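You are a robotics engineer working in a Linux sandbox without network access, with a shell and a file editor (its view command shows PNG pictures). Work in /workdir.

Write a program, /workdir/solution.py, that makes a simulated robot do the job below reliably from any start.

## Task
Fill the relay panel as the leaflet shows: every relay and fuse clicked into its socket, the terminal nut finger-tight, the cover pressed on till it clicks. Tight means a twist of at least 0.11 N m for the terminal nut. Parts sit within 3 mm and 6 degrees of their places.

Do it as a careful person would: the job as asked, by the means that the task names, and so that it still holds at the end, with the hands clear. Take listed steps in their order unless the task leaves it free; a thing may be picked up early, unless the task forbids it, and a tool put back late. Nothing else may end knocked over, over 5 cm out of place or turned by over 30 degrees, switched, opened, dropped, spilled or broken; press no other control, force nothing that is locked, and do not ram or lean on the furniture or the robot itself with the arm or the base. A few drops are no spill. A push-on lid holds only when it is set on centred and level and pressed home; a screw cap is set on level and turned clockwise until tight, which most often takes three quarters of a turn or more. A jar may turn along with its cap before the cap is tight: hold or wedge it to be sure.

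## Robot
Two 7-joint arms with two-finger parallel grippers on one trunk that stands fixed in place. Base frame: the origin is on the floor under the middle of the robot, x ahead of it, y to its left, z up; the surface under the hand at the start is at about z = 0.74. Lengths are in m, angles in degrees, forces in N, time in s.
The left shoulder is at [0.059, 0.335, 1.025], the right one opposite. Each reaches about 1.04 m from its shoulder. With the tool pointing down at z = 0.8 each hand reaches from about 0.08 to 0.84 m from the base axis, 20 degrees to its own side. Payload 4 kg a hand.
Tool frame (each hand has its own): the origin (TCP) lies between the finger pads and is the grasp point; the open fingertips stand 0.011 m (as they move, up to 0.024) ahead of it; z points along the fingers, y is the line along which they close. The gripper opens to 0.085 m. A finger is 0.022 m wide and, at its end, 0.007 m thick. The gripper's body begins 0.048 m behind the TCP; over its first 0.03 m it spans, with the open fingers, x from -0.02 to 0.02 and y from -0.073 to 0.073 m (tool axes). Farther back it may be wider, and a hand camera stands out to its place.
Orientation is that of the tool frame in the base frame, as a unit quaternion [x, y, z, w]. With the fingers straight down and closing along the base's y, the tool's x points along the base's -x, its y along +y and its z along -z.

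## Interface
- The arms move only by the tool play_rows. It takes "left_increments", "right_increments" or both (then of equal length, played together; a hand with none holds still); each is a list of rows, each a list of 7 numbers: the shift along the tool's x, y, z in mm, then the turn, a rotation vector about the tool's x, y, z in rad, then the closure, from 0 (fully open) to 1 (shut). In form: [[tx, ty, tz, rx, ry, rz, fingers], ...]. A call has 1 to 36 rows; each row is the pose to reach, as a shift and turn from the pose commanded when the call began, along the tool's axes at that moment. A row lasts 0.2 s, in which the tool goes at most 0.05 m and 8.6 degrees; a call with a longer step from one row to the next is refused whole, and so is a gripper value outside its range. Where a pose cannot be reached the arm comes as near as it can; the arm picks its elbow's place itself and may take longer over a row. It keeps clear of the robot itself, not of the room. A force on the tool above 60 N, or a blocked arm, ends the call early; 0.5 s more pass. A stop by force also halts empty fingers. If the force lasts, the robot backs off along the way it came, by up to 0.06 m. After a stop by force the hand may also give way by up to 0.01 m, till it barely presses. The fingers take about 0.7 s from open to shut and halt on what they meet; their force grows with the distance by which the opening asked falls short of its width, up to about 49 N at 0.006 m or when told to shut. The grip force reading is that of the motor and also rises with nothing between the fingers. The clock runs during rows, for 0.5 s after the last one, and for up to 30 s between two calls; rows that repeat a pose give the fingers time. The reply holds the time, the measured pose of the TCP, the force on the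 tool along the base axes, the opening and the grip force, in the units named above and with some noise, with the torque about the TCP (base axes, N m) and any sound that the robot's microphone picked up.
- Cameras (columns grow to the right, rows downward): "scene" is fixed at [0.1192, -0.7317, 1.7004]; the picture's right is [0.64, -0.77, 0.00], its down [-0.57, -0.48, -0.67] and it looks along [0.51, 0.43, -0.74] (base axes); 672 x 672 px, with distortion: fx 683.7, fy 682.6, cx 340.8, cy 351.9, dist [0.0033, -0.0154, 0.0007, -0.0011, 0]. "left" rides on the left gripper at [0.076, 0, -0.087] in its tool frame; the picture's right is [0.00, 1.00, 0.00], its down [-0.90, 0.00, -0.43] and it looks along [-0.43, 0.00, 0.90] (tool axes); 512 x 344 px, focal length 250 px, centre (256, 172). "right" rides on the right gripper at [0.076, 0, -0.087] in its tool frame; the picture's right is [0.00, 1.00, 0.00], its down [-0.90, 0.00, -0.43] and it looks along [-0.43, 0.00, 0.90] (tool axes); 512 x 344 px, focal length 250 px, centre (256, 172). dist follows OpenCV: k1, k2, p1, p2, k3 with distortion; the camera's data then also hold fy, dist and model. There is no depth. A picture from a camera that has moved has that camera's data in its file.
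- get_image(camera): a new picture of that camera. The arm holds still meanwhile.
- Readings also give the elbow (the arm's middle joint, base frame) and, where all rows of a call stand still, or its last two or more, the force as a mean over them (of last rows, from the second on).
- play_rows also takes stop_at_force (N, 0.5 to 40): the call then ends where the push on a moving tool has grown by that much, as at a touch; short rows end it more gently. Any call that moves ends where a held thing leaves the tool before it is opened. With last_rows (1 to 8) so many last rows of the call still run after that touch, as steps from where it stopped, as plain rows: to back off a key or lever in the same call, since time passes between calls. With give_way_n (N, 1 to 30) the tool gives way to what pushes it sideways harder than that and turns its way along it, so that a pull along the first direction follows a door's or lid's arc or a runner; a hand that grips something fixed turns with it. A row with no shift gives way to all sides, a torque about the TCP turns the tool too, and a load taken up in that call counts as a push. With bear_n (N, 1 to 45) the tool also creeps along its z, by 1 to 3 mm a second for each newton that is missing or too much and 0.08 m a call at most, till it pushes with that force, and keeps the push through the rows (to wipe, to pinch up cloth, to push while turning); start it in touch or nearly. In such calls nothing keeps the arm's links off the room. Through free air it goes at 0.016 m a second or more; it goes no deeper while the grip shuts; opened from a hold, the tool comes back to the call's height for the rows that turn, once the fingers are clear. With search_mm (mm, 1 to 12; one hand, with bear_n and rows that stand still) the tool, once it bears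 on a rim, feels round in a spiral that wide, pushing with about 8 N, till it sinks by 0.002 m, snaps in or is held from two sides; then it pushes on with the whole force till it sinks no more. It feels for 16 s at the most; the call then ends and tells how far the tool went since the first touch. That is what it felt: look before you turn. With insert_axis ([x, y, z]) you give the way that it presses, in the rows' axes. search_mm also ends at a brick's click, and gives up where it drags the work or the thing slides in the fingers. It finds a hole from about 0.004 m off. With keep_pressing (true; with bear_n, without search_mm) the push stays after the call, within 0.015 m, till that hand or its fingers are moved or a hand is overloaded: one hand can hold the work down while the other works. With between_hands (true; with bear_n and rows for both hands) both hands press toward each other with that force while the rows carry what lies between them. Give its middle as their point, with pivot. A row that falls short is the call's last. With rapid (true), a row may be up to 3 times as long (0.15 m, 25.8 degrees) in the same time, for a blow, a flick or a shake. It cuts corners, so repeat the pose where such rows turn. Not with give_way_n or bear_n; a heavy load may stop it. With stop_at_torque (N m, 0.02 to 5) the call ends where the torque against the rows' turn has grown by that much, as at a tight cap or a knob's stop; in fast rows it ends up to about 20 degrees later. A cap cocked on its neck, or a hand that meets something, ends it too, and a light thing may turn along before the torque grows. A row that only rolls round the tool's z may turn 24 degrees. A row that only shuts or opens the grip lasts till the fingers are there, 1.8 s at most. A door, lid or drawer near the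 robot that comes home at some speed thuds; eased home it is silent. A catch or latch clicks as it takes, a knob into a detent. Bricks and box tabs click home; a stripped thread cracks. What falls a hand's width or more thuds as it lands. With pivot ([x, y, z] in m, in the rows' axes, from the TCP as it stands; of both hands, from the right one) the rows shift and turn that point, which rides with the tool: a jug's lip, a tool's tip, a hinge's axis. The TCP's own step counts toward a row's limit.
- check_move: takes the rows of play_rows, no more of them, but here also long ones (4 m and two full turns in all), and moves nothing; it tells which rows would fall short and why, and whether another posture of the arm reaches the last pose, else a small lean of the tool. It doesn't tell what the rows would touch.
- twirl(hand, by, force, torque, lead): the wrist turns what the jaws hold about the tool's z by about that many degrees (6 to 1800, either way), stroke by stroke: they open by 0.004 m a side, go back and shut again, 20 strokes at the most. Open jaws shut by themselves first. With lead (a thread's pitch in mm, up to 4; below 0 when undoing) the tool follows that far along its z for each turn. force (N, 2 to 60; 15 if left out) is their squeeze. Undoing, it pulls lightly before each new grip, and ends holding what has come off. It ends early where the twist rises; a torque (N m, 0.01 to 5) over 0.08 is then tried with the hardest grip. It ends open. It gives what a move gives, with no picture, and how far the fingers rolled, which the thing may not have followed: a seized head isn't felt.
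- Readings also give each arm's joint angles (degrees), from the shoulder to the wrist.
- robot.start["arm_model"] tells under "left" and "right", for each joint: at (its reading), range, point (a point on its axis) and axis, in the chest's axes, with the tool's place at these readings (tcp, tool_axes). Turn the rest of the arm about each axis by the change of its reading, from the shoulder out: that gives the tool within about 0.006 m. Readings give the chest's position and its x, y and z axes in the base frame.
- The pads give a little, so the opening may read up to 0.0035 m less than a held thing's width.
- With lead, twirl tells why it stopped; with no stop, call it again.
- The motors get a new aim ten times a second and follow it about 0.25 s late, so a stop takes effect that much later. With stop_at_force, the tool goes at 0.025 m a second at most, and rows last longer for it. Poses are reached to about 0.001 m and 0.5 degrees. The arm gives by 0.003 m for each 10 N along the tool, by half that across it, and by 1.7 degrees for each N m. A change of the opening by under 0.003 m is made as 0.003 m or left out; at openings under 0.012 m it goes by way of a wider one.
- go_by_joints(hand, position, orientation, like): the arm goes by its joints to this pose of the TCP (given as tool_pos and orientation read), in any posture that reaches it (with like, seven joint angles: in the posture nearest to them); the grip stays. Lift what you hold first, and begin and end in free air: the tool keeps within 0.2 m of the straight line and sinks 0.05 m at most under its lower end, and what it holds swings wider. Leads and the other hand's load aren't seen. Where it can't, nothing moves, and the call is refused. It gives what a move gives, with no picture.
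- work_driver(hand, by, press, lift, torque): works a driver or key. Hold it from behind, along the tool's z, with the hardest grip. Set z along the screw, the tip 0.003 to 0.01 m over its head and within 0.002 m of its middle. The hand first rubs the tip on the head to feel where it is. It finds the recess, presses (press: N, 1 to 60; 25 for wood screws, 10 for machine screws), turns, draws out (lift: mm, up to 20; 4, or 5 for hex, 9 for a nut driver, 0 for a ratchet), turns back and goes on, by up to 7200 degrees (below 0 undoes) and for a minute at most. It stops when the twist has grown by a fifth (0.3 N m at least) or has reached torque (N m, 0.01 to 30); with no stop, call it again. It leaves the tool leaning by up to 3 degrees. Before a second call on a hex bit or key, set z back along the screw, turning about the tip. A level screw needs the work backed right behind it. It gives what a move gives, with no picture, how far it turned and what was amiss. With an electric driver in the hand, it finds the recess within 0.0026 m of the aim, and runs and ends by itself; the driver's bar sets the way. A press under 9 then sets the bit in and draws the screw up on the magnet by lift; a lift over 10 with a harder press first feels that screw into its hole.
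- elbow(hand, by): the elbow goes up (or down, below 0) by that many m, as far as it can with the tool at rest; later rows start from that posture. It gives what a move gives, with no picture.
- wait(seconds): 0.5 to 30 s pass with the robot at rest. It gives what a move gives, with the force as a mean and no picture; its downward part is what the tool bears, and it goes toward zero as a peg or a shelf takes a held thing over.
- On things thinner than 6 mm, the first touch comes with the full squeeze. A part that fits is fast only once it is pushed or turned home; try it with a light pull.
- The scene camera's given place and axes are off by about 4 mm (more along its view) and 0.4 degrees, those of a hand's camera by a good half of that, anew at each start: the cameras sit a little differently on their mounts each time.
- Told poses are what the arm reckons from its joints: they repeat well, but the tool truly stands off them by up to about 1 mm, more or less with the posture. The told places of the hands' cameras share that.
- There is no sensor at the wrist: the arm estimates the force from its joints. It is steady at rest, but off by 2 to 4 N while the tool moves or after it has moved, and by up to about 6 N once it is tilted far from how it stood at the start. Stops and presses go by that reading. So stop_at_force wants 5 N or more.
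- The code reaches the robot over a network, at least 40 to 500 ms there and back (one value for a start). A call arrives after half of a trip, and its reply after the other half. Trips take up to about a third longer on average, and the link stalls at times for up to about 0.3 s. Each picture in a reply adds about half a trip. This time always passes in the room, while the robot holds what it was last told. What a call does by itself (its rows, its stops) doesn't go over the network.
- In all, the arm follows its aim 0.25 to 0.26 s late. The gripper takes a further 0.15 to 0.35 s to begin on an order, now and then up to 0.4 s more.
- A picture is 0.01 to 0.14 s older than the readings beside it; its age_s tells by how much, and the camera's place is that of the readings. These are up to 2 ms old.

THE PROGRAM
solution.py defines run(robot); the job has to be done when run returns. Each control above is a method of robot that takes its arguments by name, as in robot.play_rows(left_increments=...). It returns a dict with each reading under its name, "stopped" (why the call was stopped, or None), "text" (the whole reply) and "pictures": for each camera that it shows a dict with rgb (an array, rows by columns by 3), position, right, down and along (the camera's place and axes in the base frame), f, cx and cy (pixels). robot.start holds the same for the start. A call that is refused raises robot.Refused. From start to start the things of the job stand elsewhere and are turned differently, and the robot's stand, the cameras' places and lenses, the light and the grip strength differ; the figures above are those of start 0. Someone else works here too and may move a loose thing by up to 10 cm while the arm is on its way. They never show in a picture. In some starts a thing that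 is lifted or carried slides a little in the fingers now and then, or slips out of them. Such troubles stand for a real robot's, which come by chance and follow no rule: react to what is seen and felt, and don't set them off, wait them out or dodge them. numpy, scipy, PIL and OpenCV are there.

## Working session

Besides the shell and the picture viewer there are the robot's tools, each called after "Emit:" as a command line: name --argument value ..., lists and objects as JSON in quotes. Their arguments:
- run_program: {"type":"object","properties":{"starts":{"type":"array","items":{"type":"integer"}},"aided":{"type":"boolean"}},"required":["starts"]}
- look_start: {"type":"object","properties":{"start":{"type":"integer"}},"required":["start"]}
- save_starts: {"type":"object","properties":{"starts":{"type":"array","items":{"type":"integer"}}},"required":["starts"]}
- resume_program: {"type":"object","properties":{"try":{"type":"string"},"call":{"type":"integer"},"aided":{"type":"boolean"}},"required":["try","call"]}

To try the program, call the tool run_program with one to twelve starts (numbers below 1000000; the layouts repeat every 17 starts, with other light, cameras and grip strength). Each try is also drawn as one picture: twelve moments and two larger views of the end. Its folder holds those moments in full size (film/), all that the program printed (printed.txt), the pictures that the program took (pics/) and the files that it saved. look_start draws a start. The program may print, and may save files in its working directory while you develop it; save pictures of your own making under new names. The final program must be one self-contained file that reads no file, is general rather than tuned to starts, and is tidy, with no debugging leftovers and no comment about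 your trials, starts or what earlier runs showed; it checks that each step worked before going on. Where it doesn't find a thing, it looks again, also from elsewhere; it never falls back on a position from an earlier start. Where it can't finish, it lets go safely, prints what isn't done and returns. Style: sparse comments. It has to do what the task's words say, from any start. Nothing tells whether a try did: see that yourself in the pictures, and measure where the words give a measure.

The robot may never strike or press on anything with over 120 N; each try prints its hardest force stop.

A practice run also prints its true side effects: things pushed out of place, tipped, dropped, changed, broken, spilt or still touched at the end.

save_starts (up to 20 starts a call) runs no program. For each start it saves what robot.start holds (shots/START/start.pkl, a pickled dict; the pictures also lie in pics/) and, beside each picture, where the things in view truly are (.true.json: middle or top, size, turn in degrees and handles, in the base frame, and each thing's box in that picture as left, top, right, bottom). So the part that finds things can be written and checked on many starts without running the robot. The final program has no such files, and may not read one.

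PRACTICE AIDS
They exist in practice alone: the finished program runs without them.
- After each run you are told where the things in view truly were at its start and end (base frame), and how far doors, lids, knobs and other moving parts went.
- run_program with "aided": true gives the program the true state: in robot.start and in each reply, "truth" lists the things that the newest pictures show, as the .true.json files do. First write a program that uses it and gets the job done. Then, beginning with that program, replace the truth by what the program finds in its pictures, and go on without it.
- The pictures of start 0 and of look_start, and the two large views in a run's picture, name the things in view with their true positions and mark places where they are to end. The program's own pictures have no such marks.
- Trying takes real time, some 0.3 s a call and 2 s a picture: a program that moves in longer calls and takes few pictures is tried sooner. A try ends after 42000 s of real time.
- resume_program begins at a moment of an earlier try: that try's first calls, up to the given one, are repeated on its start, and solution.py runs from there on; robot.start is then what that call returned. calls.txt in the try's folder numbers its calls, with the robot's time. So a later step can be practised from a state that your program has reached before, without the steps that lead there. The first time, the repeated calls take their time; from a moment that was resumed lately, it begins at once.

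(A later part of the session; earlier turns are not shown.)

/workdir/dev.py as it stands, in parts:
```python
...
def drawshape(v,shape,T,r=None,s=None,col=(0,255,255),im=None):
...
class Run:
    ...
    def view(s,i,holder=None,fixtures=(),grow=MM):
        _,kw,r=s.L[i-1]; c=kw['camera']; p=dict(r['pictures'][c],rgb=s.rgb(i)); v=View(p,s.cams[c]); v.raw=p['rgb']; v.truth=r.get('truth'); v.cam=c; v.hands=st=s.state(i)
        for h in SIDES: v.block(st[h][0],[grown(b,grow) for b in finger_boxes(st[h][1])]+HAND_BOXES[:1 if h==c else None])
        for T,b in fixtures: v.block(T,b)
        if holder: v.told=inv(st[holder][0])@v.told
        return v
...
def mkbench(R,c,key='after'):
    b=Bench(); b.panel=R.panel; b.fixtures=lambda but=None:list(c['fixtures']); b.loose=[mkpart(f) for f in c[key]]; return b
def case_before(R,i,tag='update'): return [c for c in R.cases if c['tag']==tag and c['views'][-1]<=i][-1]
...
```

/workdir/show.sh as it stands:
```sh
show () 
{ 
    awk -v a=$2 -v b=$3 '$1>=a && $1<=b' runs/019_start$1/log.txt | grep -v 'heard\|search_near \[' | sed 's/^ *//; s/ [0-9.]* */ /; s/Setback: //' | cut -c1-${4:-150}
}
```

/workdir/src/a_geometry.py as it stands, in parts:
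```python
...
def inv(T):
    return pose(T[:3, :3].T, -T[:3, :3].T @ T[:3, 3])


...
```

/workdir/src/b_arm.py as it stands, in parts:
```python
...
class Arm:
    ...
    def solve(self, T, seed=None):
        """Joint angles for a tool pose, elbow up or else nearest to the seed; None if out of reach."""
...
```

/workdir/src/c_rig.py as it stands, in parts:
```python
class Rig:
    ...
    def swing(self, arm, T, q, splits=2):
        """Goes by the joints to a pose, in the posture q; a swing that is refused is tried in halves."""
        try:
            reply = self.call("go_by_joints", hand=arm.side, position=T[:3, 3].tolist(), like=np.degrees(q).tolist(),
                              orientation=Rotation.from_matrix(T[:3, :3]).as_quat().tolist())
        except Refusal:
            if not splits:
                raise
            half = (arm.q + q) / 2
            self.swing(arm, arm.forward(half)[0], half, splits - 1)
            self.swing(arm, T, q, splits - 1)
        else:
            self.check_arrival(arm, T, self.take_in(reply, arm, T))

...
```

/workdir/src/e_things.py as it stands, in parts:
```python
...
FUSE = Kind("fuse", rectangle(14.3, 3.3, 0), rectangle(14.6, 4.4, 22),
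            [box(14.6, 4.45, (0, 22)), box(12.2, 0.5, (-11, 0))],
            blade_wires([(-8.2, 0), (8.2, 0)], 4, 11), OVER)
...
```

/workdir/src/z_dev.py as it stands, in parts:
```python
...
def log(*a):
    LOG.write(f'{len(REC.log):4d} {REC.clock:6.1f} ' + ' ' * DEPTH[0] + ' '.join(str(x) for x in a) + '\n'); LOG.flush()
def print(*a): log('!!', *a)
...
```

Emit:
run_program --starts '[3,7,9,15,16,5,8,14]' --aided true

```text
start 3: the program ran to its end; ended at 3420 s after 1480 calls; force stops 0; side effects: none; picture: runs/021_start3/film.png
truly, at the start (base frame, m): grey panel relay middle [0.623, 0.182, 0.762], turned 178.0 degrees; black panel relay middle [0.623, 0.008, 0.758], turned -102.0 degrees; purple panel relay middle [0.747, -0.127, 0.754], turned -79.0 degrees; black panel relay middle [0.571, 0.006, 0.758], turned 84.0 degrees; grey panel relay middle [0.442, -0.05, 0.754], turned -119.0 degrees; green thirty amp fuse middle [0.513, 0.038, 0.749], turned -136.0 degrees; blue sixty amp fuse middle [0.772, 0.34, 0.744], turned -44.0 degrees; yellow twenty amp fuse middle [0.7, 0.055, 0.749], turned -113.0 degrees; red fifty amp fuse middle [0.55, 0.217, 0.763], turned 1.0 degrees; orange forty amp fuse middle [0.511, -0.091, 0.744], turned -79.0 degrees; red fifty amp fuse middle [0.38, 0.025, 0.744], turned 127.0 degrees; yellow twenty amp fuse middle [0.6, 0.382, 0.744], turned 87.0 degrees; orange forty amp fuse middle [0.414, 0.184, 0.744], turned -178.0 degrees; green thirty amp fuse middle [0.46, 0.089, 0.744], turned 71.0 degrees; blue sixty amp fuse middle [0.494, 0.188, 0.744], turned -132.0 degrees; terminal nut middle [0.468, -0.243, 0.749], turned 80.0 degrees
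truly, at the end (base frame, m): grey panel relay middle [0.666, -0.238, 0.79], turned -90.0 degrees; black panel relay middle [0.666, -0.1, 0.79], turned -90.0 degrees; purple panel relay middle [0.666, -0.146, 0.79], turned 90.0 degrees; black panel relay middle [0.666, -0.192, 0.79], turned -90.0 degrees; grey panel relay middle [0.666, -0.054, 0.79], turned 90.0 degrees; green thirty amp fuse middle [0.573, -0.054, 0.788], turned 90.0 degrees; blue sixty amp fuse middle [0.573, -0.1, 0.788], turned 90.0 degrees; yellow twenty amp fuse middle [0.573, -0.145, 0.789], turned 90.0 degrees; red fifty amp fuse middle [0.573, -0.192, 0.788], turned -90.0 degrees; orange forty amp fuse middle [0.573, -0.238, 0.789], turned -90.0 degrees; red fifty amp fuse middle [0.612, -0.054, 0.788], turned 90.0 degrees; yellow twenty amp fuse middle [0.612, -0.1, 0.788], turned 90.0 degrees; orange forty amp fuse middle [0.612, -0.146, 0.788], turned 90.0 degrees; green thirty amp fuse middle [0.612, -0.192, 0.788], turned 90.0 degrees; blue sixty amp fuse middle [0.612, -0.238, 0.788], turned 90.0 degrees; terminal nut middle [0.592, -0.272, 0.794], turned 47.0 degrees
seated 17 clock 3420 real 2877 cpu 71

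start 7: the program ran to its end; ended at 2859 s after 1378 calls; force stops 0; side effects: none; picture: runs/021_start7/film.png
truly, at the start (base frame, m): grey panel relay middle [0.671, 0.371, 0.754], turned 59.0 degrees; black panel relay middle [0.524, 0.376, 0.754], turned -28.0 degrees; purple panel relay middle [0.732, 0.098, 0.754], turned 111.0 degrees; black panel relay middle [0.508, 0.152, 0.758], turned 164.0 degrees; grey panel relay middle [0.764, 0.313, 0.754], turned -74.0 degrees; green thirty amp fuse middle [0.866, 0.173, 0.744], turned 48.0 degrees; blue sixty amp fuse middle [0.361, 0.112, 0.744], turned -122.0 degrees; yellow twenty amp fuse middle [0.701, 0.174, 0.75], turned 104.0 degrees; red fifty amp fuse middle [0.505, -0.089, 0.744], turned -71.0 degrees; orange forty amp fuse middle [0.696, 0.232, 0.751], turned -94.0 degrees; red fifty amp fuse middle [0.76, -0.043, 0.744], turned -115.0 degrees; yellow twenty amp fuse middle [0.466, 0.291, 0.744], turned -154.0 degrees; orange forty amp fuse middle [0.428, -0.015, 0.744], turned -86.0 degrees; green thirty amp fuse middle [0.759, 0.201, 0.744], turned 66.0 degrees; blue sixty amp fuse middle [0.476, -0.008, 0.744], turned 132.0 degrees; terminal nut middle [0.744, -0.26, 0.749], turned 151.0 degrees
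truly, at the end (base frame, m): grey panel relay middle [0.666, -0.188, 0.79], turned -90.0 degrees; black panel relay middle [0.666, -0.142, 0.79], turned -90.0 degrees; purple panel relay middle [0.666, -0.096, 0.791], turned 90.0 degrees; black panel relay middle [0.666, -0.05, 0.79], turned 90.0 degrees; grey panel relay middle [0.666, -0.003, 0.79], turned 90.0 degrees; green thirty amp fuse middle [0.573, -0.004, 0.788], turned 90.0 degrees; blue sixty amp fuse middle [0.612, -0.188, 0.788], turned 90.0 degrees; yellow twenty amp fuse middle [0.573, -0.095, 0.788], turned 90.0 degrees; red fifty amp fuse middle [0.612, -0.004, 0.788], turned 90.0 degrees; orange forty amp fuse middle [0.612, -0.095, 0.788], turned 90.0 degrees; red fifty amp fuse middle [0.573, -0.141, 0.788], turned 90.0 degrees; yellow twenty amp fuse middle [0.612, -0.05, 0.788], turned 90.0 degrees; orange forty amp fuse middle [0.573, -0.187, 0.788], turned 90.0 degrees; green thirty amp fuse middle [0.612, -0.142, 0.788], turned -90.0 degrees; blue sixty amp fuse middle [0.573, -0.05, 0.788], turned 90.0 degrees; terminal nut middle [0.592, -0.222, 0.794], turned -179.0 degrees
seated 17 clock 2859 real 2493 cpu 71

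start 9: the program ran to its end; ended at 3691 s after 1741 calls; force stops 0; side effects: none; picture: runs/021_start9/film.png
truly, at the start (base frame, m): grey panel relay middle [0.403, 0.063, 0.754], turned 164.0 degrees; black panel relay middle [0.417, 0.248, 0.754], turned -170.0 degrees; purple panel relay middle [0.489, -0.106, 0.754], turned 172.0 degrees; black panel relay middle [0.44, 0.12, 0.754], turned 25.0 degrees; grey panel relay middle [0.514, 0.36, 0.754], turned 147.0 degrees; green thirty amp fuse middle [0.487, 0.162, 0.744], turned 83.0 degrees; blue sixty amp fuse middle [0.522, 0.009, 0.748], turned -97.0 degrees; yellow twenty amp fuse middle [0.404, 0.369, 0.744], turned 87.0 degrees; red fifty amp fuse middle [0.406, -0.132, 0.744], turned 136.0 degrees; orange forty amp fuse middle [0.455, 0.043, 0.744], turned 115.0 degrees; red fifty amp fuse middle [0.684, 0.232, 0.752], turned -166.0 degrees; yellow twenty amp fuse middle [0.623, 0.293, 0.757], turned -81.0 degrees; orange forty amp fuse middle [0.697, 0.141, 0.744], turned 36.0 degrees; green thirty amp fuse middle [0.743, 0.409, 0.748], turned -129.0 degrees; blue sixty amp fuse middle [0.579, 0.194, 0.749], turned 165.0 degrees; terminal nut middle [0.735, -0.214, 0.749], turned 137.0 degrees
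truly, at the end (base frame, m): grey panel relay middle [0.666, -0.138, 0.79], turned 90.0 degrees; black panel relay middle [0.666, -0.092, 0.79], turned -90.0 degrees; purple panel relay middle [0.666, -0.046, 0.79], turned 90.0 degrees; black panel relay middle [0.666, 0.0, 0.79], turned -90.0 degrees; grey panel relay middle [0.666, 0.046, 0.79], turned 90.0 degrees; green thirty amp fuse middle [0.612, -0.092, 0.788], turned 90.0 degrees; blue sixty amp fuse middle [0.612, -0.138, 0.788], turned 90.0 degrees; yellow twenty amp fuse middle [0.612, 0.0, 0.788], turned 90.0 degrees; red fifty amp fuse middle [0.612, 0.046, 0.788], turned -90.0 degrees; orange forty amp fuse middle [0.573, -0.138, 0.788], turned 90.0 degrees; red fifty amp fuse middle [0.573, -0.092, 0.788], turned 90.0 degrees; yellow twenty amp fuse middle [0.573, -0.046, 0.789], turned -90.0 degrees; orange forty amp fuse middle [0.612, -0.046, 0.788], turned 90.0 degrees; green thirty amp fuse middle [0.573, 0.045, 0.788], turned 90.0 degrees; blue sixty amp fuse middle [0.573, 0.0, 0.788], turned -90.0 degrees; terminal nut middle [0.592, -0.172, 0.794], turned 90.0 degrees
seated 16 clock 3691 real 3117 cpu 75

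start 15: the program ran to its end; ended at 3007 s after 1503 calls; force stops 0; side effects: none; picture: runs/021_start15/film.png
truly, at the start (base frame, m): grey panel relay middle [0.477, 0.394, 0.754], turned -23.0 degrees; black panel relay middle [0.695, 0.481, 0.754], turned -161.0 degrees; purple panel relay middle [0.498, 0.048, 0.754], turned 32.0 degrees; black panel relay middle [0.761, 0.248, 0.758], turned -18.0 degrees; grey panel relay middle [0.493, 0.3, 0.754], turned 174.0 degrees; green thirty amp fuse middle [0.556, 0.267, 0.747], turned 39.0 degrees; blue sixty amp fuse middle [0.437, 0.155, 0.744], turned 111.0 degrees; yellow twenty amp fuse middle [0.818, 0.413, 0.744], turned 57.0 degrees; red fifty amp fuse middle [0.672, 0.359, 0.752], turned -8.0 degrees; orange forty amp fuse middle [0.586, 0.36, 0.765], turned -112.0 degrees; red fifty amp fuse middle [0.562, -0.109, 0.744], turned -102.0 degrees; yellow twenty amp fuse middle [0.697, 0.156, 0.748], turned -67.0 degrees; orange forty amp fuse middle [0.748, 0.147, 0.752], turned 7.0 degrees; green thirty amp fuse middle [0.761, 0.171, 0.744], turned -21.0 degrees; blue sixty amp fuse middle [0.571, 0.176, 0.75], turned -43.0 degrees; terminal nut middle [0.718, -0.286, 0.749], turned -158.0 degrees
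truly, at the end (base frame, m): grey panel relay middle [0.716, -0.087, 0.79], turned -90.0 degrees; black panel relay middle [0.716, 0.05, 0.79], turned 90.0 degrees; purple panel relay middle [0.716, 0.004, 0.79], turned 90.0 degrees; black panel relay middle [0.716, -0.042, 0.79], turned 90.0 degrees; grey panel relay middle [0.716, 0.097, 0.79], turned -90.0 degrees; green thirty amp fuse middle [0.662, -0.041, 0.788], turned 90.0 degrees; blue sixty amp fuse middle [0.623, 0.051, 0.788], turned 90.0 degrees; yellow twenty amp fuse middle [0.662, 0.05, 0.788], turned -90.0 degrees; red fifty amp fuse middle [0.623, -0.041, 0.788], turned 90.0 degrees; orange forty amp fuse middle [0.662, 0.004, 0.788], turned -90.0 degrees; red fifty amp fuse middle [0.662, 0.096, 0.788], turned 90.0 degrees; yellow twenty amp fuse middle [0.623, 0.004, 0.788], turned -90.0 degrees; orange forty amp fuse middle [0.623, -0.088, 0.788], turned -90.0 degrees; green thirty amp fuse middle [0.623, 0.097, 0.788], turned -90.0 degrees; blue sixty amp fuse middle [0.662, -0.087, 0.788], turned 90.0 degrees; terminal nut middle [0.642, -0.122, 0.794], turned -134.0 degrees
seated 17 clock 3007 real 2712 cpu 69

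start 16: the program ran to its end; ended at 1803 s after 884 calls; force stops 0; side effects: fp relay0 on the floor; picture: runs/021_start16/film.png
truly, at the start (base frame, m): grey panel relay middle [0.531, 0.098, 0.754], turned -173.0 degrees; black panel relay middle [0.618, 0.185, 0.767], turned 14.0 degrees; purple panel relay middle [0.404, 0.076, 0.754], turned 104.0 degrees; black panel relay middle [0.442, -0.067, 0.754], turned 179.0 degrees; grey panel relay middle [0.452, -0.011, 0.754], turned -75.0 degrees; green thirty amp fuse middle [0.563, -0.017, 0.747], turned -30.0 degrees; blue sixty amp fuse middle [0.485, -0.119, 0.744], turned -43.0 degrees; yellow twenty amp fuse middle [0.773, 0.179, 0.744], turned 96.0 degrees; red fifty amp fuse middle [0.744, 0.261, 0.752], turned -88.0 degrees; orange forty amp fuse middle [0.484, 0.154, 0.744], turned -81.0 degrees; red fifty amp fuse middle [0.376, 0.152, 0.744], turned 134.0 degrees; yellow twenty amp fuse middle [0.658, 0.071, 0.748], turned 158.0 degrees; orange forty amp fuse middle [0.805, 0.091, 0.744], turned -123.0 degrees; green thirty amp fuse middle [0.657, 0.043, 0.751], turned -95.0 degrees; blue sixty amp fuse middle [0.401, 0.274, 0.744], turned 150.0 degrees; terminal nut middle [0.595, -0.29, 0.749], turned -49.0 degrees
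truly, at the end (base frame, m): black panel relay middle [0.716, -0.142, 0.79], turned 90.0 degrees; purple panel relay middle [0.716, -0.096, 0.79], turned 90.0 degrees; black panel relay middle [0.716, -0.049, 0.791], turned 90.0 degrees; grey panel relay middle [0.716, -0.003, 0.79], turned 90.0 degrees; green thirty amp fuse middle [0.563, -0.017, 0.747], turned -30.0 degrees; blue sixty amp fuse middle [0.485, -0.119, 0.744], turned -43.0 degrees; yellow twenty amp fuse middle [0.773, 0.179, 0.744], turned 96.0 degrees; red fifty amp fuse middle [0.744, 0.261, 0.752], turned -88.0 degrees; orange forty amp fuse middle [0.484, 0.154, 0.744], turned -81.0 degrees; red fifty amp fuse middle [0.376, 0.152, 0.744], turned 134.0 degrees; yellow twenty amp fuse middle [0.658, 0.071, 0.748], turned 158.0 degrees; orange forty amp fuse middle [0.805, 0.091, 0.744], turned -123.0 degrees; green thirty amp fuse middle [0.657, 0.043, 0.751], turned -95.0 degrees; blue sixty amp fuse middle [0.401, 0.274, 0.744], turned 150.0 degrees; terminal nut middle [0.595, -0.29, 0.749], turned -49.0 degrees; relay panel cover middle [0.838, -0.462, 0.778], turned 88.0 degrees
seated 4 clock 1803 real 1386 cpu 89

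start 5: the program ran to its end; ended at 3253 s after 1363 calls; force stops 0; side effects: none; picture: runs/021_start5/film.png
truly, at the start (base frame, m): grey panel relay middle [0.501, 0.177, 0.754], turned -164.0 degrees; black panel relay middle [0.506, 0.304, 0.754], turned 77.0 degrees; purple panel relay middle [0.371, 0.042, 0.754], turned 77.0 degrees; black panel relay middle [0.745, 0.132, 0.754], turned -88.0 degrees; grey panel relay middle [0.388, 0.327, 0.754], turned 145.0 degrees; green thirty amp fuse middle [0.451, 0.393, 0.744], turned 126.0 degrees; blue sixty amp fuse middle [0.417, 0.158, 0.744], turned 5.0 degrees; yellow twenty amp fuse middle [0.765, 0.19, 0.744], turned -84.0 degrees; red fifty amp fuse middle [0.35, 0.179, 0.744], turned -178.0 degrees; orange forty amp fuse middle [0.469, 0.069, 0.744], turned -173.0 degrees; red fifty amp fuse middle [0.588, 0.459, 0.744], turned 111.0 degrees; yellow twenty amp fuse middle [0.485, 0.469, 0.744], turned 69.0 degrees; orange forty amp fuse middle [0.752, 0.375, 0.744], turned 98.0 degrees; green thirty amp fuse middle [0.47, 0.13, 0.744], turned 91.0 degrees; blue sixty amp fuse middle [0.598, 0.17, 0.747], turned -5.0 degrees; terminal nut middle [0.456, -0.092, 0.749], turned -131.0 degrees
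truly, at the end (base frame, m): grey panel relay middle [0.666, 0.096, 0.79], turned 90.0 degrees; black panel relay middle [0.666, -0.042, 0.79], turned 90.0 degrees; purple panel relay middle [0.666, 0.004, 0.791], turned 90.0 degrees; black panel relay middle [0.666, 0.051, 0.79], turned 90.0 degrees; grey panel relay middle [0.666, -0.088, 0.79], turned 90.0 degrees; green thirty amp fuse middle [0.612, -0.041, 0.788], turned 90.0 degrees; blue sixty amp fuse middle [0.573, 0.05, 0.788], turned 90.0 degrees; yellow twenty amp fuse middle [0.573, 0.004, 0.788], turned 90.0 degrees; red fifty amp fuse middle [0.612, 0.097, 0.788], turned 90.0 degrees; orange forty amp fuse middle [0.612, 0.005, 0.788], turned 90.0 degrees; red fifty amp fuse middle [0.573, -0.041, 0.788], turned 90.0 degrees; yellow twenty amp fuse middle [0.612, 0.05, 0.788], turned -90.0 degrees; orange forty amp fuse middle [0.573, -0.088, 0.788], turned 90.0 degrees; green thirty amp fuse middle [0.573, 0.097, 0.788], turned -90.0 degrees; blue sixty amp fuse middle [0.612, -0.087, 0.788], turned 90.0 degrees; terminal nut middle [0.592, -0.122, 0.794], turned -180.0 degrees
seated 17 clock 3253 real 2833 cpu 62

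start 8: the program ran to its end; ended at 3485 s after 1915 calls; force stops 0; side effects: none; picture: runs/021_start8/film.png
truly, at the start (base frame, m): grey panel relay middle [0.57, 0.153, 0.757], turned 98.0 degrees; black panel relay middle [0.782, 0.465, 0.754], turned 162.0 degrees; purple panel relay middle [0.725, 0.032, 0.758], turned -6.0 degrees; black panel relay middle [0.751, 0.133, 0.754], turned -50.0 degrees; grey panel relay middle [0.622, 0.283, 0.762], turned -80.0 degrees; green thirty amp fuse middle [0.486, 0.324, 0.744], turned 125.0 degrees; blue sixty amp fuse middle [0.775, 0.269, 0.744], turned -70.0 degrees; yellow twenty amp fuse middle [0.57, 0.33, 0.757], turned 78.0 degrees; red fifty amp fuse middle [0.48, 0.021, 0.744], turned 152.0 degrees; orange forty amp fuse middle [0.487, 0.096, 0.744], turned -60.0 degrees; red fifty amp fuse middle [0.398, 0.367, 0.744], turned -165.0 degrees; yellow twenty amp fuse middle [0.478, 0.424, 0.744], turned -110.0 degrees; orange forty amp fuse middle [0.409, 0.121, 0.744], turned 164.0 degrees; green thirty amp fuse middle [0.353, 0.2, 0.744], turned 141.0 degrees; blue sixty amp fuse middle [0.618, 0.18, 0.752], turned -136.0 degrees; terminal nut middle [0.48, -0.035, 0.749], turned 95.0 degrees
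truly, at the end (base frame, m): grey panel relay middle [0.666, 0.096, 0.79], turned 90.0 degrees; black panel relay middle [0.666, -0.042, 0.79], turned -90.0 degrees; purple panel relay middle [0.666, 0.004, 0.79], turned 90.0 degrees; black panel relay middle [0.666, 0.05, 0.79], turned 90.0 degrees; grey panel relay middle [0.666, -0.088, 0.79], turned 90.0 degrees; green thirty amp fuse middle [0.486, 0.324, 0.744], turned 125.0 degrees; blue sixty amp fuse middle [0.596, -0.094, 0.781], turned -176.0 degrees; yellow twenty amp fuse middle [0.391, -0.077, 0.744], turned 2.0 degrees; red fifty amp fuse middle [0.48, 0.021, 0.744], turned 152.0 degrees; orange forty amp fuse middle [0.612, 0.005, 0.788], turned 90.0 degrees; red fifty amp fuse middle [0.612, 0.097, 0.788], turned -90.0 degrees; yellow twenty amp fuse middle [0.612, 0.05, 0.788], turned 90.0 degrees; orange forty amp fuse middle [0.409, 0.121, 0.744], turned 164.0 degrees; green thirty amp fuse middle [0.612, -0.042, 0.788], turned 90.0 degrees; blue sixty amp fuse middle [0.435, -0.153, 0.744], turned -1.0 degrees; terminal nut middle [0.48, -0.035, 0.749], turned 95.0 degrees
seated 9 clock 3485 real 2917 cpu 215

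start 14: the program ran to its end; ended at 3298 s after 1625 calls; force stops 0; side effects: none; picture: runs/021_start14/film.png
truly, at the start (base frame, m): grey panel relay middle [0.768, 0.142, 0.754], turned 92.0 degrees; black panel relay middle [0.465, 0.295, 0.754], turned 100.0 degrees; purple panel relay middle [0.802, 0.206, 0.754], turned 109.0 degrees; black panel relay middle [0.688, 0.351, 0.754], turned -94.0 degrees; grey panel relay middle [0.738, -0.045, 0.754], turned -59.0 degrees; green thirty amp fuse middle [0.477, -0.105, 0.744], turned 90.0 degrees; blue sixty amp fuse middle [0.433, -0.178, 0.744], turned 105.0 degrees; yellow twenty amp fuse middle [0.33, 0.124, 0.744], turned 141.0 degrees; red fifty amp fuse middle [0.596, -0.006, 0.751], turned -172.0 degrees; orange forty amp fuse middle [0.482, -0.004, 0.744], turned -173.0 degrees; red fifty amp fuse middle [0.383, 0.013, 0.744], turned 62.0 degrees; yellow twenty amp fuse middle [0.443, 0.221, 0.744], turned 150.0 degrees; orange forty amp fuse middle [0.619, 0.175, 0.752], turned -74.0 degrees; green thirty amp fuse middle [0.448, 0.106, 0.744], turned -172.0 degrees; blue sixty amp fuse middle [0.605, 0.283, 0.749], turned -115.0 degrees; terminal nut middle [0.386, -0.13, 0.749], turned 159.0 degrees
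truly, at the end (base frame, m): grey panel relay middle [0.666, -0.053, 0.79], turned 90.0 degrees; black panel relay middle [0.666, -0.191, 0.79], turned 90.0 degrees; purple panel relay middle [0.666, -0.146, 0.79], turned 90.0 degrees; black panel relay middle [0.666, -0.099, 0.79], turned -90.0 degrees; grey panel relay middle [0.666, -0.237, 0.79], turned -90.0 degrees; green thirty amp fuse middle [0.573, -0.054, 0.788], turned 90.0 degrees; blue sixty amp fuse middle [0.612, -0.237, 0.788], turned 90.0 degrees; yellow twenty amp fuse middle [0.573, -0.145, 0.788], turned 90.0 degrees; red fifty amp fuse middle [0.573, -0.191, 0.788], turned 90.0 degrees; orange forty amp fuse middle [0.612, -0.146, 0.788], turned 90.0 degrees; red fifty amp fuse middle [0.612, -0.054, 0.788], turned 90.0 degrees; yellow twenty amp fuse middle [0.612, -0.099, 0.788], turned 90.0 degrees; orange forty amp fuse middle [0.573, -0.237, 0.788], turned 90.0 degrees; green thirty amp fuse middle [0.612, -0.191, 0.788], turned 90.0 degrees; blue sixty amp fuse middle [0.573, -0.1, 0.788], turned 90.0 degrees; terminal nut middle [0.592, -0.272, 0.794], turned -179.0 degrees
seated 17 clock 3298 real 2811 cpu 73
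```

```bash
cd /workdir && sed -i 's/runs\/019_/runs\/${RUN:-021}_/' show.sh && cat > t.py <<'E'
import glob,numpy as np
np.set_printoptions(suppress=True,precision=2,linewidth=150)
rows=[]
for f in glob.glob('runs/021_start*/log.txt'):
    for l in open(f):
        if 'PROBE' in l:
            w=l.split('PROBE')[1].split(); v=np.array(w[3:],float).reshape(3,3); K=np.array([v[1]/3,v[2]/2,v[0]/20]).T
            d=np.linalg.solve(K,[0,0,1]); rows.append((w[0]=='left',float(w[1]),float(w[2]),*v[0],*K[:,0],*(d[:2]/d[2])))
R=np.array(rows)
for side in (0,1):
  for lo,hi in ((0,.56),(.56,.62),(.62,.67),(.67,1)):
    m=(R[:,0]==side)&(R[:,1]>=lo)&(R[:,1]<hi)
    if m.any(): print(side,lo,m.sum(),np.median(R[m,2:],0),np.std(R[m,-2:],0))
E
python t.py; grep -h -A12 'TEST STICK' runs/021_start*/log.txt | grep 'press_top\|!!' | sed 's/^ *[0-9]* *[0-9.]* *//; s/ [a-z]* \(relay\|fuse\)/ \1/' | sort | uniq -c; . ./show.sh; echo; grep '!!' runs/021_start9/log.txt | tail -32 | sed 's/^ *//; s/ [0-9.]* */ /; s/Setback: //' | cut -c1-100 | uniq -f1 -c | tail -14
```

```text
0 0 3 [ 0.   11.8   1.   34.   -1.   -0.2   0.13  0.57 -0.07] [0.02 0.07]
0 0.56 20 [ 0.5  12.45  1.05 31.8  -1.32 -0.13 -0.43  0.49 -0.01] [0.11 0.06]
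0 0.62 11 [ 0.   11.7   1.   27.8  -1.5  -0.17 -0.47  0.39  0.01] [0.05 0.04]
0 0.67 14 [ 1.   10.    0.35 25.1  -1.73 -0.15 -0.37  0.29 -0.01] [0.13 0.08]
1 0.62 9 [ 1.   12.2  -0.8  28.8  -1.63  0.   -0.53  0.36 -0.03] [0.1  0.08]
1 0.67 10 [ 1.   11.25 -0.15 25.1  -1.48  0.13 -0.45  0.31  0.06] [0.07 0.05]
      1 !! Setback: the fingers did not get the fuse (opening 0 mm).
      2 !! Setback: the fingers did not get the fuse (opening 23 mm).
      1 !! Setback: the fingers did not get the relay (opening 0 mm).
      1 !! Setback: the fuse has slid in the fingers.
      4 !! Setback: the left hand did not get there (out of reach).
      6 !! Setback: the relay does not come free.
      2 !! Setback: the relay is not where it was seen.
     11 !! Setback: the right hand did not get there (out of reach).
     11 press_top -> clicked
      2 press_top fuse
      9 press_top relay

      1 930 !! the green fuse slipped out of the right hand.
      2 1127 !! the fingers did not get the red fuse (opening 23 mm).
     25 1396 !! the cover did not click home.
      1 1701 !! the cover has slid in the fingers.
      2 1708 !! the cover did not click home.
      1 1739 !! Not done: cover.
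```

```bash
cd /workdir && . ./show.sh; show 9 1385 1412 130; echo ...; show 9 1700 1741 130 | grep 'feel\|shove\|wiggle\|END'; cat > t.py <<'E'
from dev import *
R=Run('021_start9')
seen={}
for i,(name,kw,r) in enumerate(R.L):
    if name=='get_image' and i>1360:
        for t in r['truth'] or []:
            if t.get('tilt',0) and t['tilt']>1 and 'leaf' not in t['name'] and 'cover' not in t['name']: seen.setdefault((t['name'],tuple(t['centre']),t['tilt']),i)
print(seen)
for i in range(1392,1397):
    name,kw,r=R.L[i]; h='left' if 'left_increments' in kw else 'right'
    print(i+1,name,{k:v for k,v in kw.items() if 'incr' not in k and k!='insert_axis'},np.round(r[h+'_tool_pos'],4),np.round(r[h+'_contact_force']),(r['stopped'] or '')[:100])
E
OMP_NUM_THREADS=1 python t.py; echo; grep -A9 'TEST STICK' runs/021_start3/log.txt | head -40 | sed 's/^ *//; s/ [0-9.]* */ /; s/Setback: //' | cut -c1-130
```

```text
1386 close_on -> 14.0 F[ 0.6 -0.5 -0.5]
1388 press_on right
1388 note height=0.93
1392 note moved=2.4251 by=[-1.8377 -0.1903  0.0252  0.0266  1.3789  0.0133]
1392 line_up -> correction [ -0.   0. -15.]
1396 !! the cover did not click home.
1396 press_on right
1397 note moved=2.61 by=[-1.6113  0.4847 -0.201   0.1086  1.0434  0.2419]
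1397 line_up -> correction [ -0.   0. -15.]
1401 !! the cover did not click home.
1401 press_on right
1402 note moved=2.5451 by=[-1.6063  0.1885 -0.4867  0.1916  1.3199 -0.0156]
1402 line_up -> correction [ -0.   0. -15.]
1406 !! the cover did not click home.
1406 lay_down right
1406 note height=0.93
...
1707 feel -> short 1.6 [-0.2  0.2  1.6]
1712 feel -> short 1.4 [0.2 0.  1.4]
1741 END [ 0.6201 -0.06  ] [([0.592, -0.172, 0.794], 90.0, 0)]
{}
1393 play_rows {} [ 0.62  -0.06   0.873] [ 1. -1. -2.] 
1394 play_rows {} [ 0.62  -0.06   0.864] [ 0. -1. -2.] 
1395 play_rows {'stop_at_force': 6} [ 0.62  -0.059  0.843] [ 1.  2. -2.] 
1396 play_rows {} [ 0.62  -0.06   0.908] [ 0. -1. -2.] 

153 349.0   TEST STICK
156 359.2   press_top black relay
159 366.0    feel -> short 12.6 [ 0.9  0.3 12.5]
160 371.6        . play_rows stopped in row 24 (right hand): the force on the tool changed by as much as was asked; the commanded 
160 371.6    shove -> off [ 1.3 -1.5 16.9] F[-0.2 -0.2  4.2]
161 373.0   press_top -> clicked
162 374.0 fit ==== purple relay
162 374.0  plan -> purple relay at [ 0.748 -0.129  0.754] q0.60 tilt90 err [ 1.1 -1.8 -0.2] t90 right pass c4.2 w28 o44 lean11
162 374.0  pick purple relay
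171 391.6   plan -> purple relay at [ 0.747 -0.129  0.754] q0.52 tilt90 err [ 0.5 -1.7 -0.4] t90 right move c5.7 w38 o54 lean9
--
344 758.6   TEST STICK
347 779.2   press_top black relay
350 786.8    feel -> short 8.0 [-0.5  0.   8. ]
351 791.6        . play_rows stopped in row 20 (right hand): the force on the tool changed by as much as was asked; the commanded 
351 791.6    shove -> off [-0.7  0.2 16.5] F[-0.7 -0.6  3.3]
352 793.0   press_top -> clicked
353 794.8 fit ==== grey relay
353 794.8  plan -> grey relay at [ 0.565 -0.458  0.765] q0.11 tilt41 err [-100.5 -403.8  -24.6] t0 right move c7.9 w28 o44 lean40
353 794.8  pick grey relay
360 805.1  !! the grey relay is not where it was seen.
--
658 TEST STICK
662 !! the right hand did not get there (out of reach).
662 plan -> yellow fuse at [0.7   0.054 0.749] q0.57 tilt66 err [-0.2 -0.7  0.4] t65 left move c7.3 w33 o49 lean0
662 pick yellow fuse
670 plan -> yellow fuse at [0.699 0.055 0.751] q0.69 tilt62 err [-0.5 -0.4  1.8] t65 left move c6.6 w29 o45 lean6
675 close_on -> 29.7 F[-0.4 -0.6  2. ]
677 lay_down left
682 feel -> short 1.6 [-0.6 -0.2  1.4]
684 plan -> yellow fuse at [ 0.434 -0.031  0.748] q0.69 tilt90 err [-177.9   68.3  -42.4] t0 right pass c0.9 w29 o45 lean0
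684 pick yellow fuse
--
1091 TEST STICK
1092 . play_rows  heard: snap
1095 fit ==== red fuse
1095 plan -> red fuse at [0.55  0.216 0.764] q0.63 tilt30 err [ 0.  -0.8  1.1] t29 left pass c3.9 w29 o45 lean50
1095 pick red fuse
1103 plan -> red fuse at [0.55  0.219 0.764] q0.69 tilt34 err [0.4 1.8 0.5] t29 left pass c3.2 w29 o45 lean46
1107 close_on -> 29.9 F[-0.4 -0.6  4. ]Traceback (most recent call last):
  File "/workdir/t.py", line 11, in <module>
    print(i+1,name,{k:v for k,v in kw.items() if 'incr' not in k and k!='insert_axis'},np.round(r[h+'_tool_pos'],4),np.round(r[h+'_contact_force']),(r['stopped'] or '')[:100])
                                                                                                ~^^^^^^^^^^^^^^^
KeyError: 'right_tool_pos'
```

```bash
cd /workdir && . ./show.sh; show 16 95 215 125 | grep -v 'line_up\|note\|measure_load\|PROBE' | head -44; echo; grep '!!\|survey ->' runs/021_start8/log.txt | sed 's/^ *//; s/ [0-9.]* */ /; s/Setback: //' | cut -c1-90 | uniq -f1 -c | head -30
```

```text
95 195.6  !! the grey relay slipped out of the right hand.
109 217.8  search_near -> missing [('relay', 'grey')]
123 242.8  search_panel -> ['grey relay at [ 0.687 -0.043  0.794] q0.35 tilt145 err [-1.  -0.4  1.2] t147']
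123 242.8  plan -> grey relay at [ 0.448 -0.01   0.757] q0.18 tilt82 err [-3.6  0.6  2.7] t90 left pass c1.8 w28 o44 lean16
123 242.8  plan -> grey relay at [ 0.687 -0.043  0.794] q0.35 tilt145 err [-1.  -0.4  1.2] t147 left pass c2.0 w28 o44 lean5
123 242.8  pick grey relay
130 262.2   close_on -> 28.1 F[ 0.  -0.3 -0.5]
132 265.0  hand_over left
133 266.4  !! the grey relay slipped out of the left hand.
151 298.5  search_near -> missing []
151 298.5  plan -> grey relay at [ 0.448 -0.01   0.757] q0.18 tilt82 err [-3.6  0.6  2.7] t90 left pass c1.8 w28 o44 lean16
151 298.5  plan -> grey relay at [ 0.268 -0.221  0.76 ] q0.05 tilt69 err [-184.3 -209.6    5.9] t90 right move c6.7 w38 o54 l
151 298.5  pick grey relay
159 314.2   plan -> grey relay at [ 0.452 -0.011  0.753] q0.26 tilt91 err [ 0.2 -0.3 -0.8] t90 left pass c1.4 w28 o44 lean1
163 321.8   close_on -> 28.1 F[-0.1 -0.4 -2.2]
165 324.4  hand_over left
176 345.2   close_on -> 28.1 F[ 0.2 -2.   1.1]
181 349.3  insert right
187 365.5   feel -> short 8.2 [0.9 0.3 8.1]
188 371.9   wiggle_in -> off [ 1.1  1.7 -0.3] F[-4.1 -1.7  3.3]
195 381.1 fit ==== black relay
195 381.1  plan -> black relay at [ 0.44  -0.068  0.753] q0.48 tilt90 err [-1.6 -0.6 -0.8] t90 left pass c1.2 w28 o44 lean1
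195 381.1  plan -> black relay at [0.618 0.184 0.766] q0.46 tilt2 err [ 0.4 -1.5 -0.6] t4 left seat c2.1 w28 o44 lean10
195 381.1  pick black relay
203 398.1   plan -> black relay at [ 0.441 -0.067  0.753] q0.59 tilt90 err [-0.9 -0.4 -1.2] t90 left pass c0.9 w28 o44 lean1
207 406.1   close_on -> 28.1 F[ 0.3 -0.5 -0.3]
209 408.7  hand_over left
210 408.7   REFUSED go_by_joints it found no way there; nothing moved

      1 59 136.9 survey -> missing []
      1 149 319.4  !! the right hand did not get there (out of reach).
      1 178 383.8  !! the black relay does not come free.
      1 212 458.2  !! the black relay does not come free.
      1 246 527.1  !! the black relay does not come free.
      1 389 807.0  !! the black relay slipped out of the right hand.
      1 441 920.0  !! the right hand did not get there (out of reach).
      1 470 974.3  !! the black relay does not come free.
      1 503 !! the black relay does not come free.
      1 570 !! the grey relay slipped out of the right hand.
      1 708 !! the yellow fuse slipped out of the right hand.
      3 774 !! the right hand did not get there (out of reach).
      1 830 !! the yellow fuse has slid in the fingers.
      1 973 !! the blue fuse slipped out of the right hand.
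      1 1025 !! the fingertips did not meet the blue fuse.
      1 1265 !! the yellow fuse does not come free.
      1 1279 !! the yellow fuse has slid in the fingers.
      1 1913 !! Not done: blue fuse, green fuse, blue fuse, yellow fuse, red fuse, orange fuse, nu
```

```bash
cd /workdir && . ./show.sh; cat > t.py <<'E'
from dev import *
R=Run('021_start16')
for i in range(129,136):
    name,kw,r=R.L[i]
    if isinstance(r,str): print(i+1,name,r[:80]); continue
    if name=='get_image': print(i+1,name); continue
    print(i+1,name,np.round(r['left_tool_pos'],3),round(r['clock'],1),r['left_gripper_width'],(r['stopped'] or '')[:90],[l for l in r['text'].splitlines() if l.startswith('heard')], kw.get('position'))
last=None
for i,(name,kw,r) in enumerate(R.L):
    if name=='get_image' and i>130:
        for t in r['truth'] or []:
            if 'grey' in t['name'] and np.linalg.norm(np.subtract(t['centre'],(.452,-.011,.754)))>.01 and t['centre'][2]<.78 and t['centre']!=last: last=t['centre']; print(i+1,t['centre'])
E
OMP_NUM_THREADS=1 python t.py; show 8 973 1912 135 | grep -v 'line_up\|note\|measure_load\|PROBE' | grep 'blue\|!!\|survey\|close_on' | uniq -f1 -c | sed 's/^ *1 //' | awk 'NR<=30'; cat src/g_bench.py
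```

```text
130 play_rows [ 0.687 -0.044  0.808] 262.2 0.0281  [] None
131 play_rows [ 0.687 -0.044  0.828] 263.6 0.0281  [] None
132 play_rows [ 0.681 -0.043  0.877] 265.0 0.0281  [] None
133 play_rows [ 0.651 -0.043  0.971] 266.4 0.0 stopped in row 3 (left hand): the held thing left the tool; the commanded pose is now the  ['heard: thud'] None
134 go_by_joints [0.44 0.25 1.  ] 270.6 0.0  ['heard: thud, thud'] [0.44, 0.25, 1.0]
135 go_by_joints [0.29 0.48 1.02] 274.2 0.0  [] [0.29000371871213143, 0.4799016218788447, 1.019975350004027]
136 go_by_joints [0.29 0.48 1.02] 281.3 0.0  [] [0.5880387544738105, -0.04294929340827263, 0.944999999999965]
137 [-0.07, -0.457, 0.019]
973 !! the blue fuse slipped out of the right hand.
982 plan -> blue fuse at [0.617 0.18  0.752] q0.65 tilt90 err [-0.6 -0.5 -0.1] t87 left move c7.2 w42 o58 lean0
982 plan -> blue fuse at [ 0.595 -0.094  0.783] q0.64 tilt86 err [-1.1  0.3  1.9] t89 left high c10.0 w0 o0 lean0 pull[ 0. 25.  0.]
982 pick blue fuse
990 plan -> blue fuse at [ 0.595 -0.093  0.783] q0.62 tilt91 err [-0.6  1.3  1.7] t89 left high c10.0 w0 o0 lean0 pull[13. 22.  0.]
1006 plan -> blue fuse at [0.617 0.18  0.752] q0.65 tilt90 err [-0.6 -0.5 -0.1] t87 left move c7.2 w42 o58 lean0
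1006 plan -> blue fuse at [ 0.595 -0.094  0.782] q0.61 tilt88 err [-1.1 -0.2  1.4] t89 left top c10.0 w0 o0 lean10 pull[ 0. 25.  0.]
1006 pick blue fuse
1014 plan -> blue fuse at [ 0.595 -0.093  0.782] q0.61 tilt91 err [-0.9  1.4  0.7] t89 left top c10.0 w0 o0 lean10 pull[ 0. 25.  0.]
1025 !! the fingertips did not meet the blue fuse.
1025 plan -> blue fuse at [0.617 0.18  0.752] q0.65 tilt90 err [-0.6 -0.5 -0.1] t87 left move c7.3 w41 o57 lean0
1025 plan -> blue fuse at [ 0.595 -0.093  0.782] q0.60 tilt91 err [-0.9  1.5  1.1] t89 right move c17.2 w29 o45 lean1
1025 pick blue fuse
1032 plan -> blue fuse at [0.618 0.18  0.752] q0.63 tilt90 err [ 0.1  0.1 -0.5] t87 left move c8.3 w29 o35 lean1
1037 close_on -> 29.3 F[-2.  -0.4  3.1]
1046 plan -> blue fuse at [ 0.595 -0.093  0.782] q0.60 tilt91 err [-0.9  1.5  1.1] t89 right move c17.2 w29 o45 lean1
1046 plan -> blue fuse at [ 0.438 -0.165  0.746] q0.63 tilt90 err [-158.1  -71.2  -34.7] t89 right move c5.5 w29 o45 lean0
1046 pick blue fuse
1055 plan -> blue fuse at [ 0.436 -0.165  0.745] q0.74 tilt84 err [-0.6 -0.5  0.9] t87 right move c5.8 w29 o45 lean4
1059 close_on -> 29.3 F[-1.1  2.4 -0.5]
1066 plan -> blue fuse at [ 0.595 -0.093  0.782] q0.60 tilt91 err [-0.9  1.5  1.1] t89 right move c17.2 w29 o45 lean1
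1066 plan -> blue fuse at [ 0.441 -0.16   0.747] q0.74 tilt90 err [3.7 4.7 3.1] t87 right move c5.5 w29 o45 lean0
1066 pick blue fuse
1073 plan -> blue fuse at [ 0.439 -0.161  0.745] q0.73 tilt85 err [-0.5 -0.3  0.9] t87 right move c5.8 w29 o45 lean5
1077 close_on -> 28.8 F[ 0.5  0.5 -0.6]
1084 plan -> blue fuse at [ 0.595 -0.093  0.782] q0.60 tilt91 err [-0.9  1.5  1.1] t89 right move c17.2 w29 o45 lean1
1084 plan -> blue fuse at [ 0.44  -0.157  0.746] q0.73 tilt90 err [0.2 3.6 2.3] t87 right move c5.5 w29 o45 lean0
1084 pick blue fuse
1091 plan -> blue fuse at [ 0.44  -0.158  0.745] q0.74 tilt84 err [-0.3 -1.3  0.8] t87 right move c5.8 w29 o45 lean4
1095 close_on -> 28.8 F[-1.3  0.3 -2.9]


# ---------------------------------------------------------------- what is known of the table

STOCK = Counter((kind, colour) for step in STEPS[:-1] for kind, colour, _ in step)
DULL = ("grey", "black")
LEAST_QUALITY = {"grey": 0.04, "black": 0.17}


class Bench:
    def __init__(self):
        self.panel = self.tray = self.leaflet = self.cover = self.tray_place = None
        self.loose, self.seated, self.ruled_out = [], [], []

    def fixtures(self, but=None):
        things = [(self.panel, PANEL_BOXES), (self.tray, TRAY_BOXES)]
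        if self.leaflet is not None:
            things.append((self.leaflet @ LEAFLET_FACE, LEAFLET_BOXES))
        things += [(part.T, part.kind.boxes) for part in (*self.seated, self.cover) if part and part is not but]
        return [(T, boxes) for T, boxes in things if T is not None]

    def things(self, but=None):
        return self.fixtures(but) + [(part.T, part.kind.boxes) for part in self.loose if part is not but]

    def solids(self, but=None, more=()):
        walls = [] if self.panel is None else [(shift(*self.panel[:3, 3]), WALLS)]
        return Solids([TABLE_TOP, *walls, *self.things(but), *more])

    def missing(self):
        return STOCK - Counter((part.kind, part.colour) for part in self.loose + self.seated)

    def of_sort(self, kind, colour):
        return [part for part in self.loose if (part.kind, part.colour) == (kind, colour)]

    def find_fixtures(self, views, cameras):
        """Finds the large things in views from all over the table, and blocks them out of these views."""
        self.tray = self.leaflet = self.cover = None
        if self.panel is None:
            found = [search_flat(views, probes, range(-30, 31, 2)) for probes in (PANEL_PROBES, TRAY_PROBES)]
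            if found[0][1] < 0.35:
                raise Trouble("the panel is not to be seen")
            shapes, poses = zip(*((shape, T) for shape, (T, score) in zip((PANEL, TRAY), found) if score > 0.35))
            radii = (6, 6, 5, 5, 4, 4, 3, 3, 2, 2, 2, 1.5, 1.5, 1.5)
            self.panel = adjust(views, shapes, poses, (5, 5, 0, 0, 0, 2), radii, cameras)[0]
        self.block_out(views)
        self.tray = find_flat(views, TRAY, TRAY_PROBES, range(-44, 45, 2), 0.5)
        self.tray_place = self.tray if self.tray_place is None else self.tray_place
        self.block_out(views)
        self.leaflet = find_flat(views, LEAFLET, LEAFLET_PROBES, range(-44, 45, 2), 0.5)
        self.find_cover(views)
        self.block_out(views)

    def find_cover(self, views):
        T = find_flat(views, COVER.whole, COVER_PROBES, range(0, 180, 4), 0.6)
        self.cover = None if T is None else Part(COVER, "black", T)

    def update_cover(self, views):
        """Measures the cover by its handle; tells whether that is still there, and if not, looks for it."""
        fit = Fit(views, "black", self.cover.at)
        self.cover.T = fit.settle(COVER.bare, self.cover.T, (6, 6, 1.5, 0.5, 0.5, 4), (3 * MM, MM, 0))
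        if fit.quality(COVER.bare, self.cover.T) > 0.35:
            return True
        self.find_cover(views)
        return False

    def block_out(self, views, but=None):
        for view, (T, boxes) in itertools.product(views, self.fixtures(but)):
            view.block(T, boxes)

    def over_panel(self, point):
        return (np.abs(apply(inv(self.panel), point)[:2]) < PANEL_BOXES[1][1, :2]).all()

    def on_tray(self, point):
        return self.tray is not None and (np.abs(apply(inv(self.tray), point)[:2]) < TRAY_BOXES[0][1, :2] + 0.01).all()

    def harmless(self, part, pull):
        """As much of a pull on a part as would leave the tray near its place if that came along; or None."""
        if not self.on_tray(part.at):
            return pull
        pull = unit(pull) * min(np.linalg.norm(pull), 0.035)
        return pull if np.linalg.norm((self.tray - self.tray_place)[:3, 3] + pull) < 0.042 else None

    def blends_in(self, part):
        """Whether a part lies where it looks too much like the panel to be measured in the usual way."""
        return part.colour in DULL and self.over_panel(part.at)

    def has_room(self, part):
        return (self.solids(part).distances(apply(part.T, part.kind.filling[::7])).min(0) < -MM).mean() < 0.25

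    def credible(self, part):
        """Whether a part shows clearly enough, and can be where it seems to be."""
        return (part.quality > LEAST_QUALITY.get(part.colour, 0.25) and not self.blends_in(part) and self.has_room(part)
                and part.at[0] > 0.2 and abs(part.at[1] - self.panel[1, 3]) < 0.64)

    def discover(self, views):
        """Looks in these views for the parts whose places are not known."""
        found = []
        for colour in sorted({colour for _, colour in self.missing()}):
            known = [part.at for part in self.loose if part.colour == colour]
            known += [at for at, shade in self.ruled_out if shade == colour]
            for near, merit in spots(views, colour)[:8]:
                seeing = best_views(views, near, 6)
                if len(seeing) > 1 and all(np.linalg.norm((near - at)[:2]) > 12 * MM for at in known):
                    part = max((fit_part(seeing, kind, colour, near) for kind in KINDS[colour]), key=lambda p: p.quality)
                    found.append((part.quality + 0.5 * merit - 0.2 * self.over_panel(part.at), part))
        for _, part in sorted(found, key=lambda entry: -entry[0]):
            if (part.kind, part.colour) in self.missing() and self.credible(part):
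                self.loose.append(part)

    def discover_fallen(self, views):
        """Looks for dull relays on the panel, in views that were compared with those of the empty panel."""
        places = [near for near, merit in spots(views, "changed") if merit > 0.25 and self.over_panel(near)]
        found = [fit_fallen(views, np.r_[near[:2], TABLE + 53 * MM], self.solids()) for near in places]
        for part in sorted(found, key=lambda part: -part.quality):
            if (RELAY, part.colour) in self.missing() and self.has_room(part):
                self.loose.append(part)

    def update(self, views, around):
        """Measures the loose parts around a point anew, and forgets those that are no longer there."""
        for part in [part for part in self.loose if np.linalg.norm(part.at - around) < 0.09]:
            seeing = best_views(views, part.at, 6)
            if len(seeing) < 2:
                continue
            before = part.at
            new = fit_part(seeing, part.kind, part.colour, before)
            part.T, part.quality = new.T, new.quality
            if not self.credible(part):
                self.loose.remove(part)
                self.ruled_out.append((before, part.colour))
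        self.discover(views)

    def free_spot(self):
        """A place on the table within easy reach of both hands, with room around it."""
        grid = np.array([(x, y, TABLE) for x in np.arange(0.39, 0.53, 0.015) for y in np.arange(-0.4, 0.4, 0.015)])
        room = Solids(self.things()).distances(grid).min(0)
        return grid[np.argmax(np.minimum(room, 0.08) - 0.08 * np.linalg.norm((grid - STATION)[:, :2], axis=1))]
```

```bash
cd /workdir && cat runs/019_start*/log.txt runs/021_start*/log.txt | awk '/ (hand_over|lay_down|examine|insert|screw_on|press_on) (left|right)/{step=$3; n[step]++} /note height=[0-9.]*$/{h[step" "$4]++} END{for(k in n) printf "%s:%d ",k,n[k]; print ""; for(k in h) print k,h[k]}' | sort | tr '\n' ';'; cat > t.py <<'E'
from dev import *
R=Run('021_start8'); c=case_before(R,1015); b=mkbench(R,c)
p=min(b.loose,key=lambda p:np.linalg.norm(p.at-c['around'])); print('\n',inv(R.panel)@p.T, c['views'])
V=[R.view(i) for i in c['views']]
cv2.imwrite('o.png',np.hstack([drawshape(v,FUSE.whole,p.T,.05,420) for v in V])[...,::-1])
E
OMP_NUM_THREADS=1 python t.py
```

```text
examine height=0.9 3;hand_over height=0.9 8;hand_over height=0.93 1;hand_over height=0.97 1;insert height=0.9 91;insert height=1.02 1;insert:418 screw_on:17 examine:20 lay_down:147 press_on:55 hand_over:415 ;lay_down height=0.9 1;lay_down height=0.93 13;lay_down height=0.97 1;press_on height=0.9 2;press_on height=0.93 24;press_on height=0.97 1;
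 [[-0.842 -0.537 -0.057 -0.024]
 [-0.061 -0.009  0.998 -0.088]
 [-0.536  0.844 -0.025  0.042]
 [ 0.     0.     0.     1.   ]] [1010, 1012, 1014]
```

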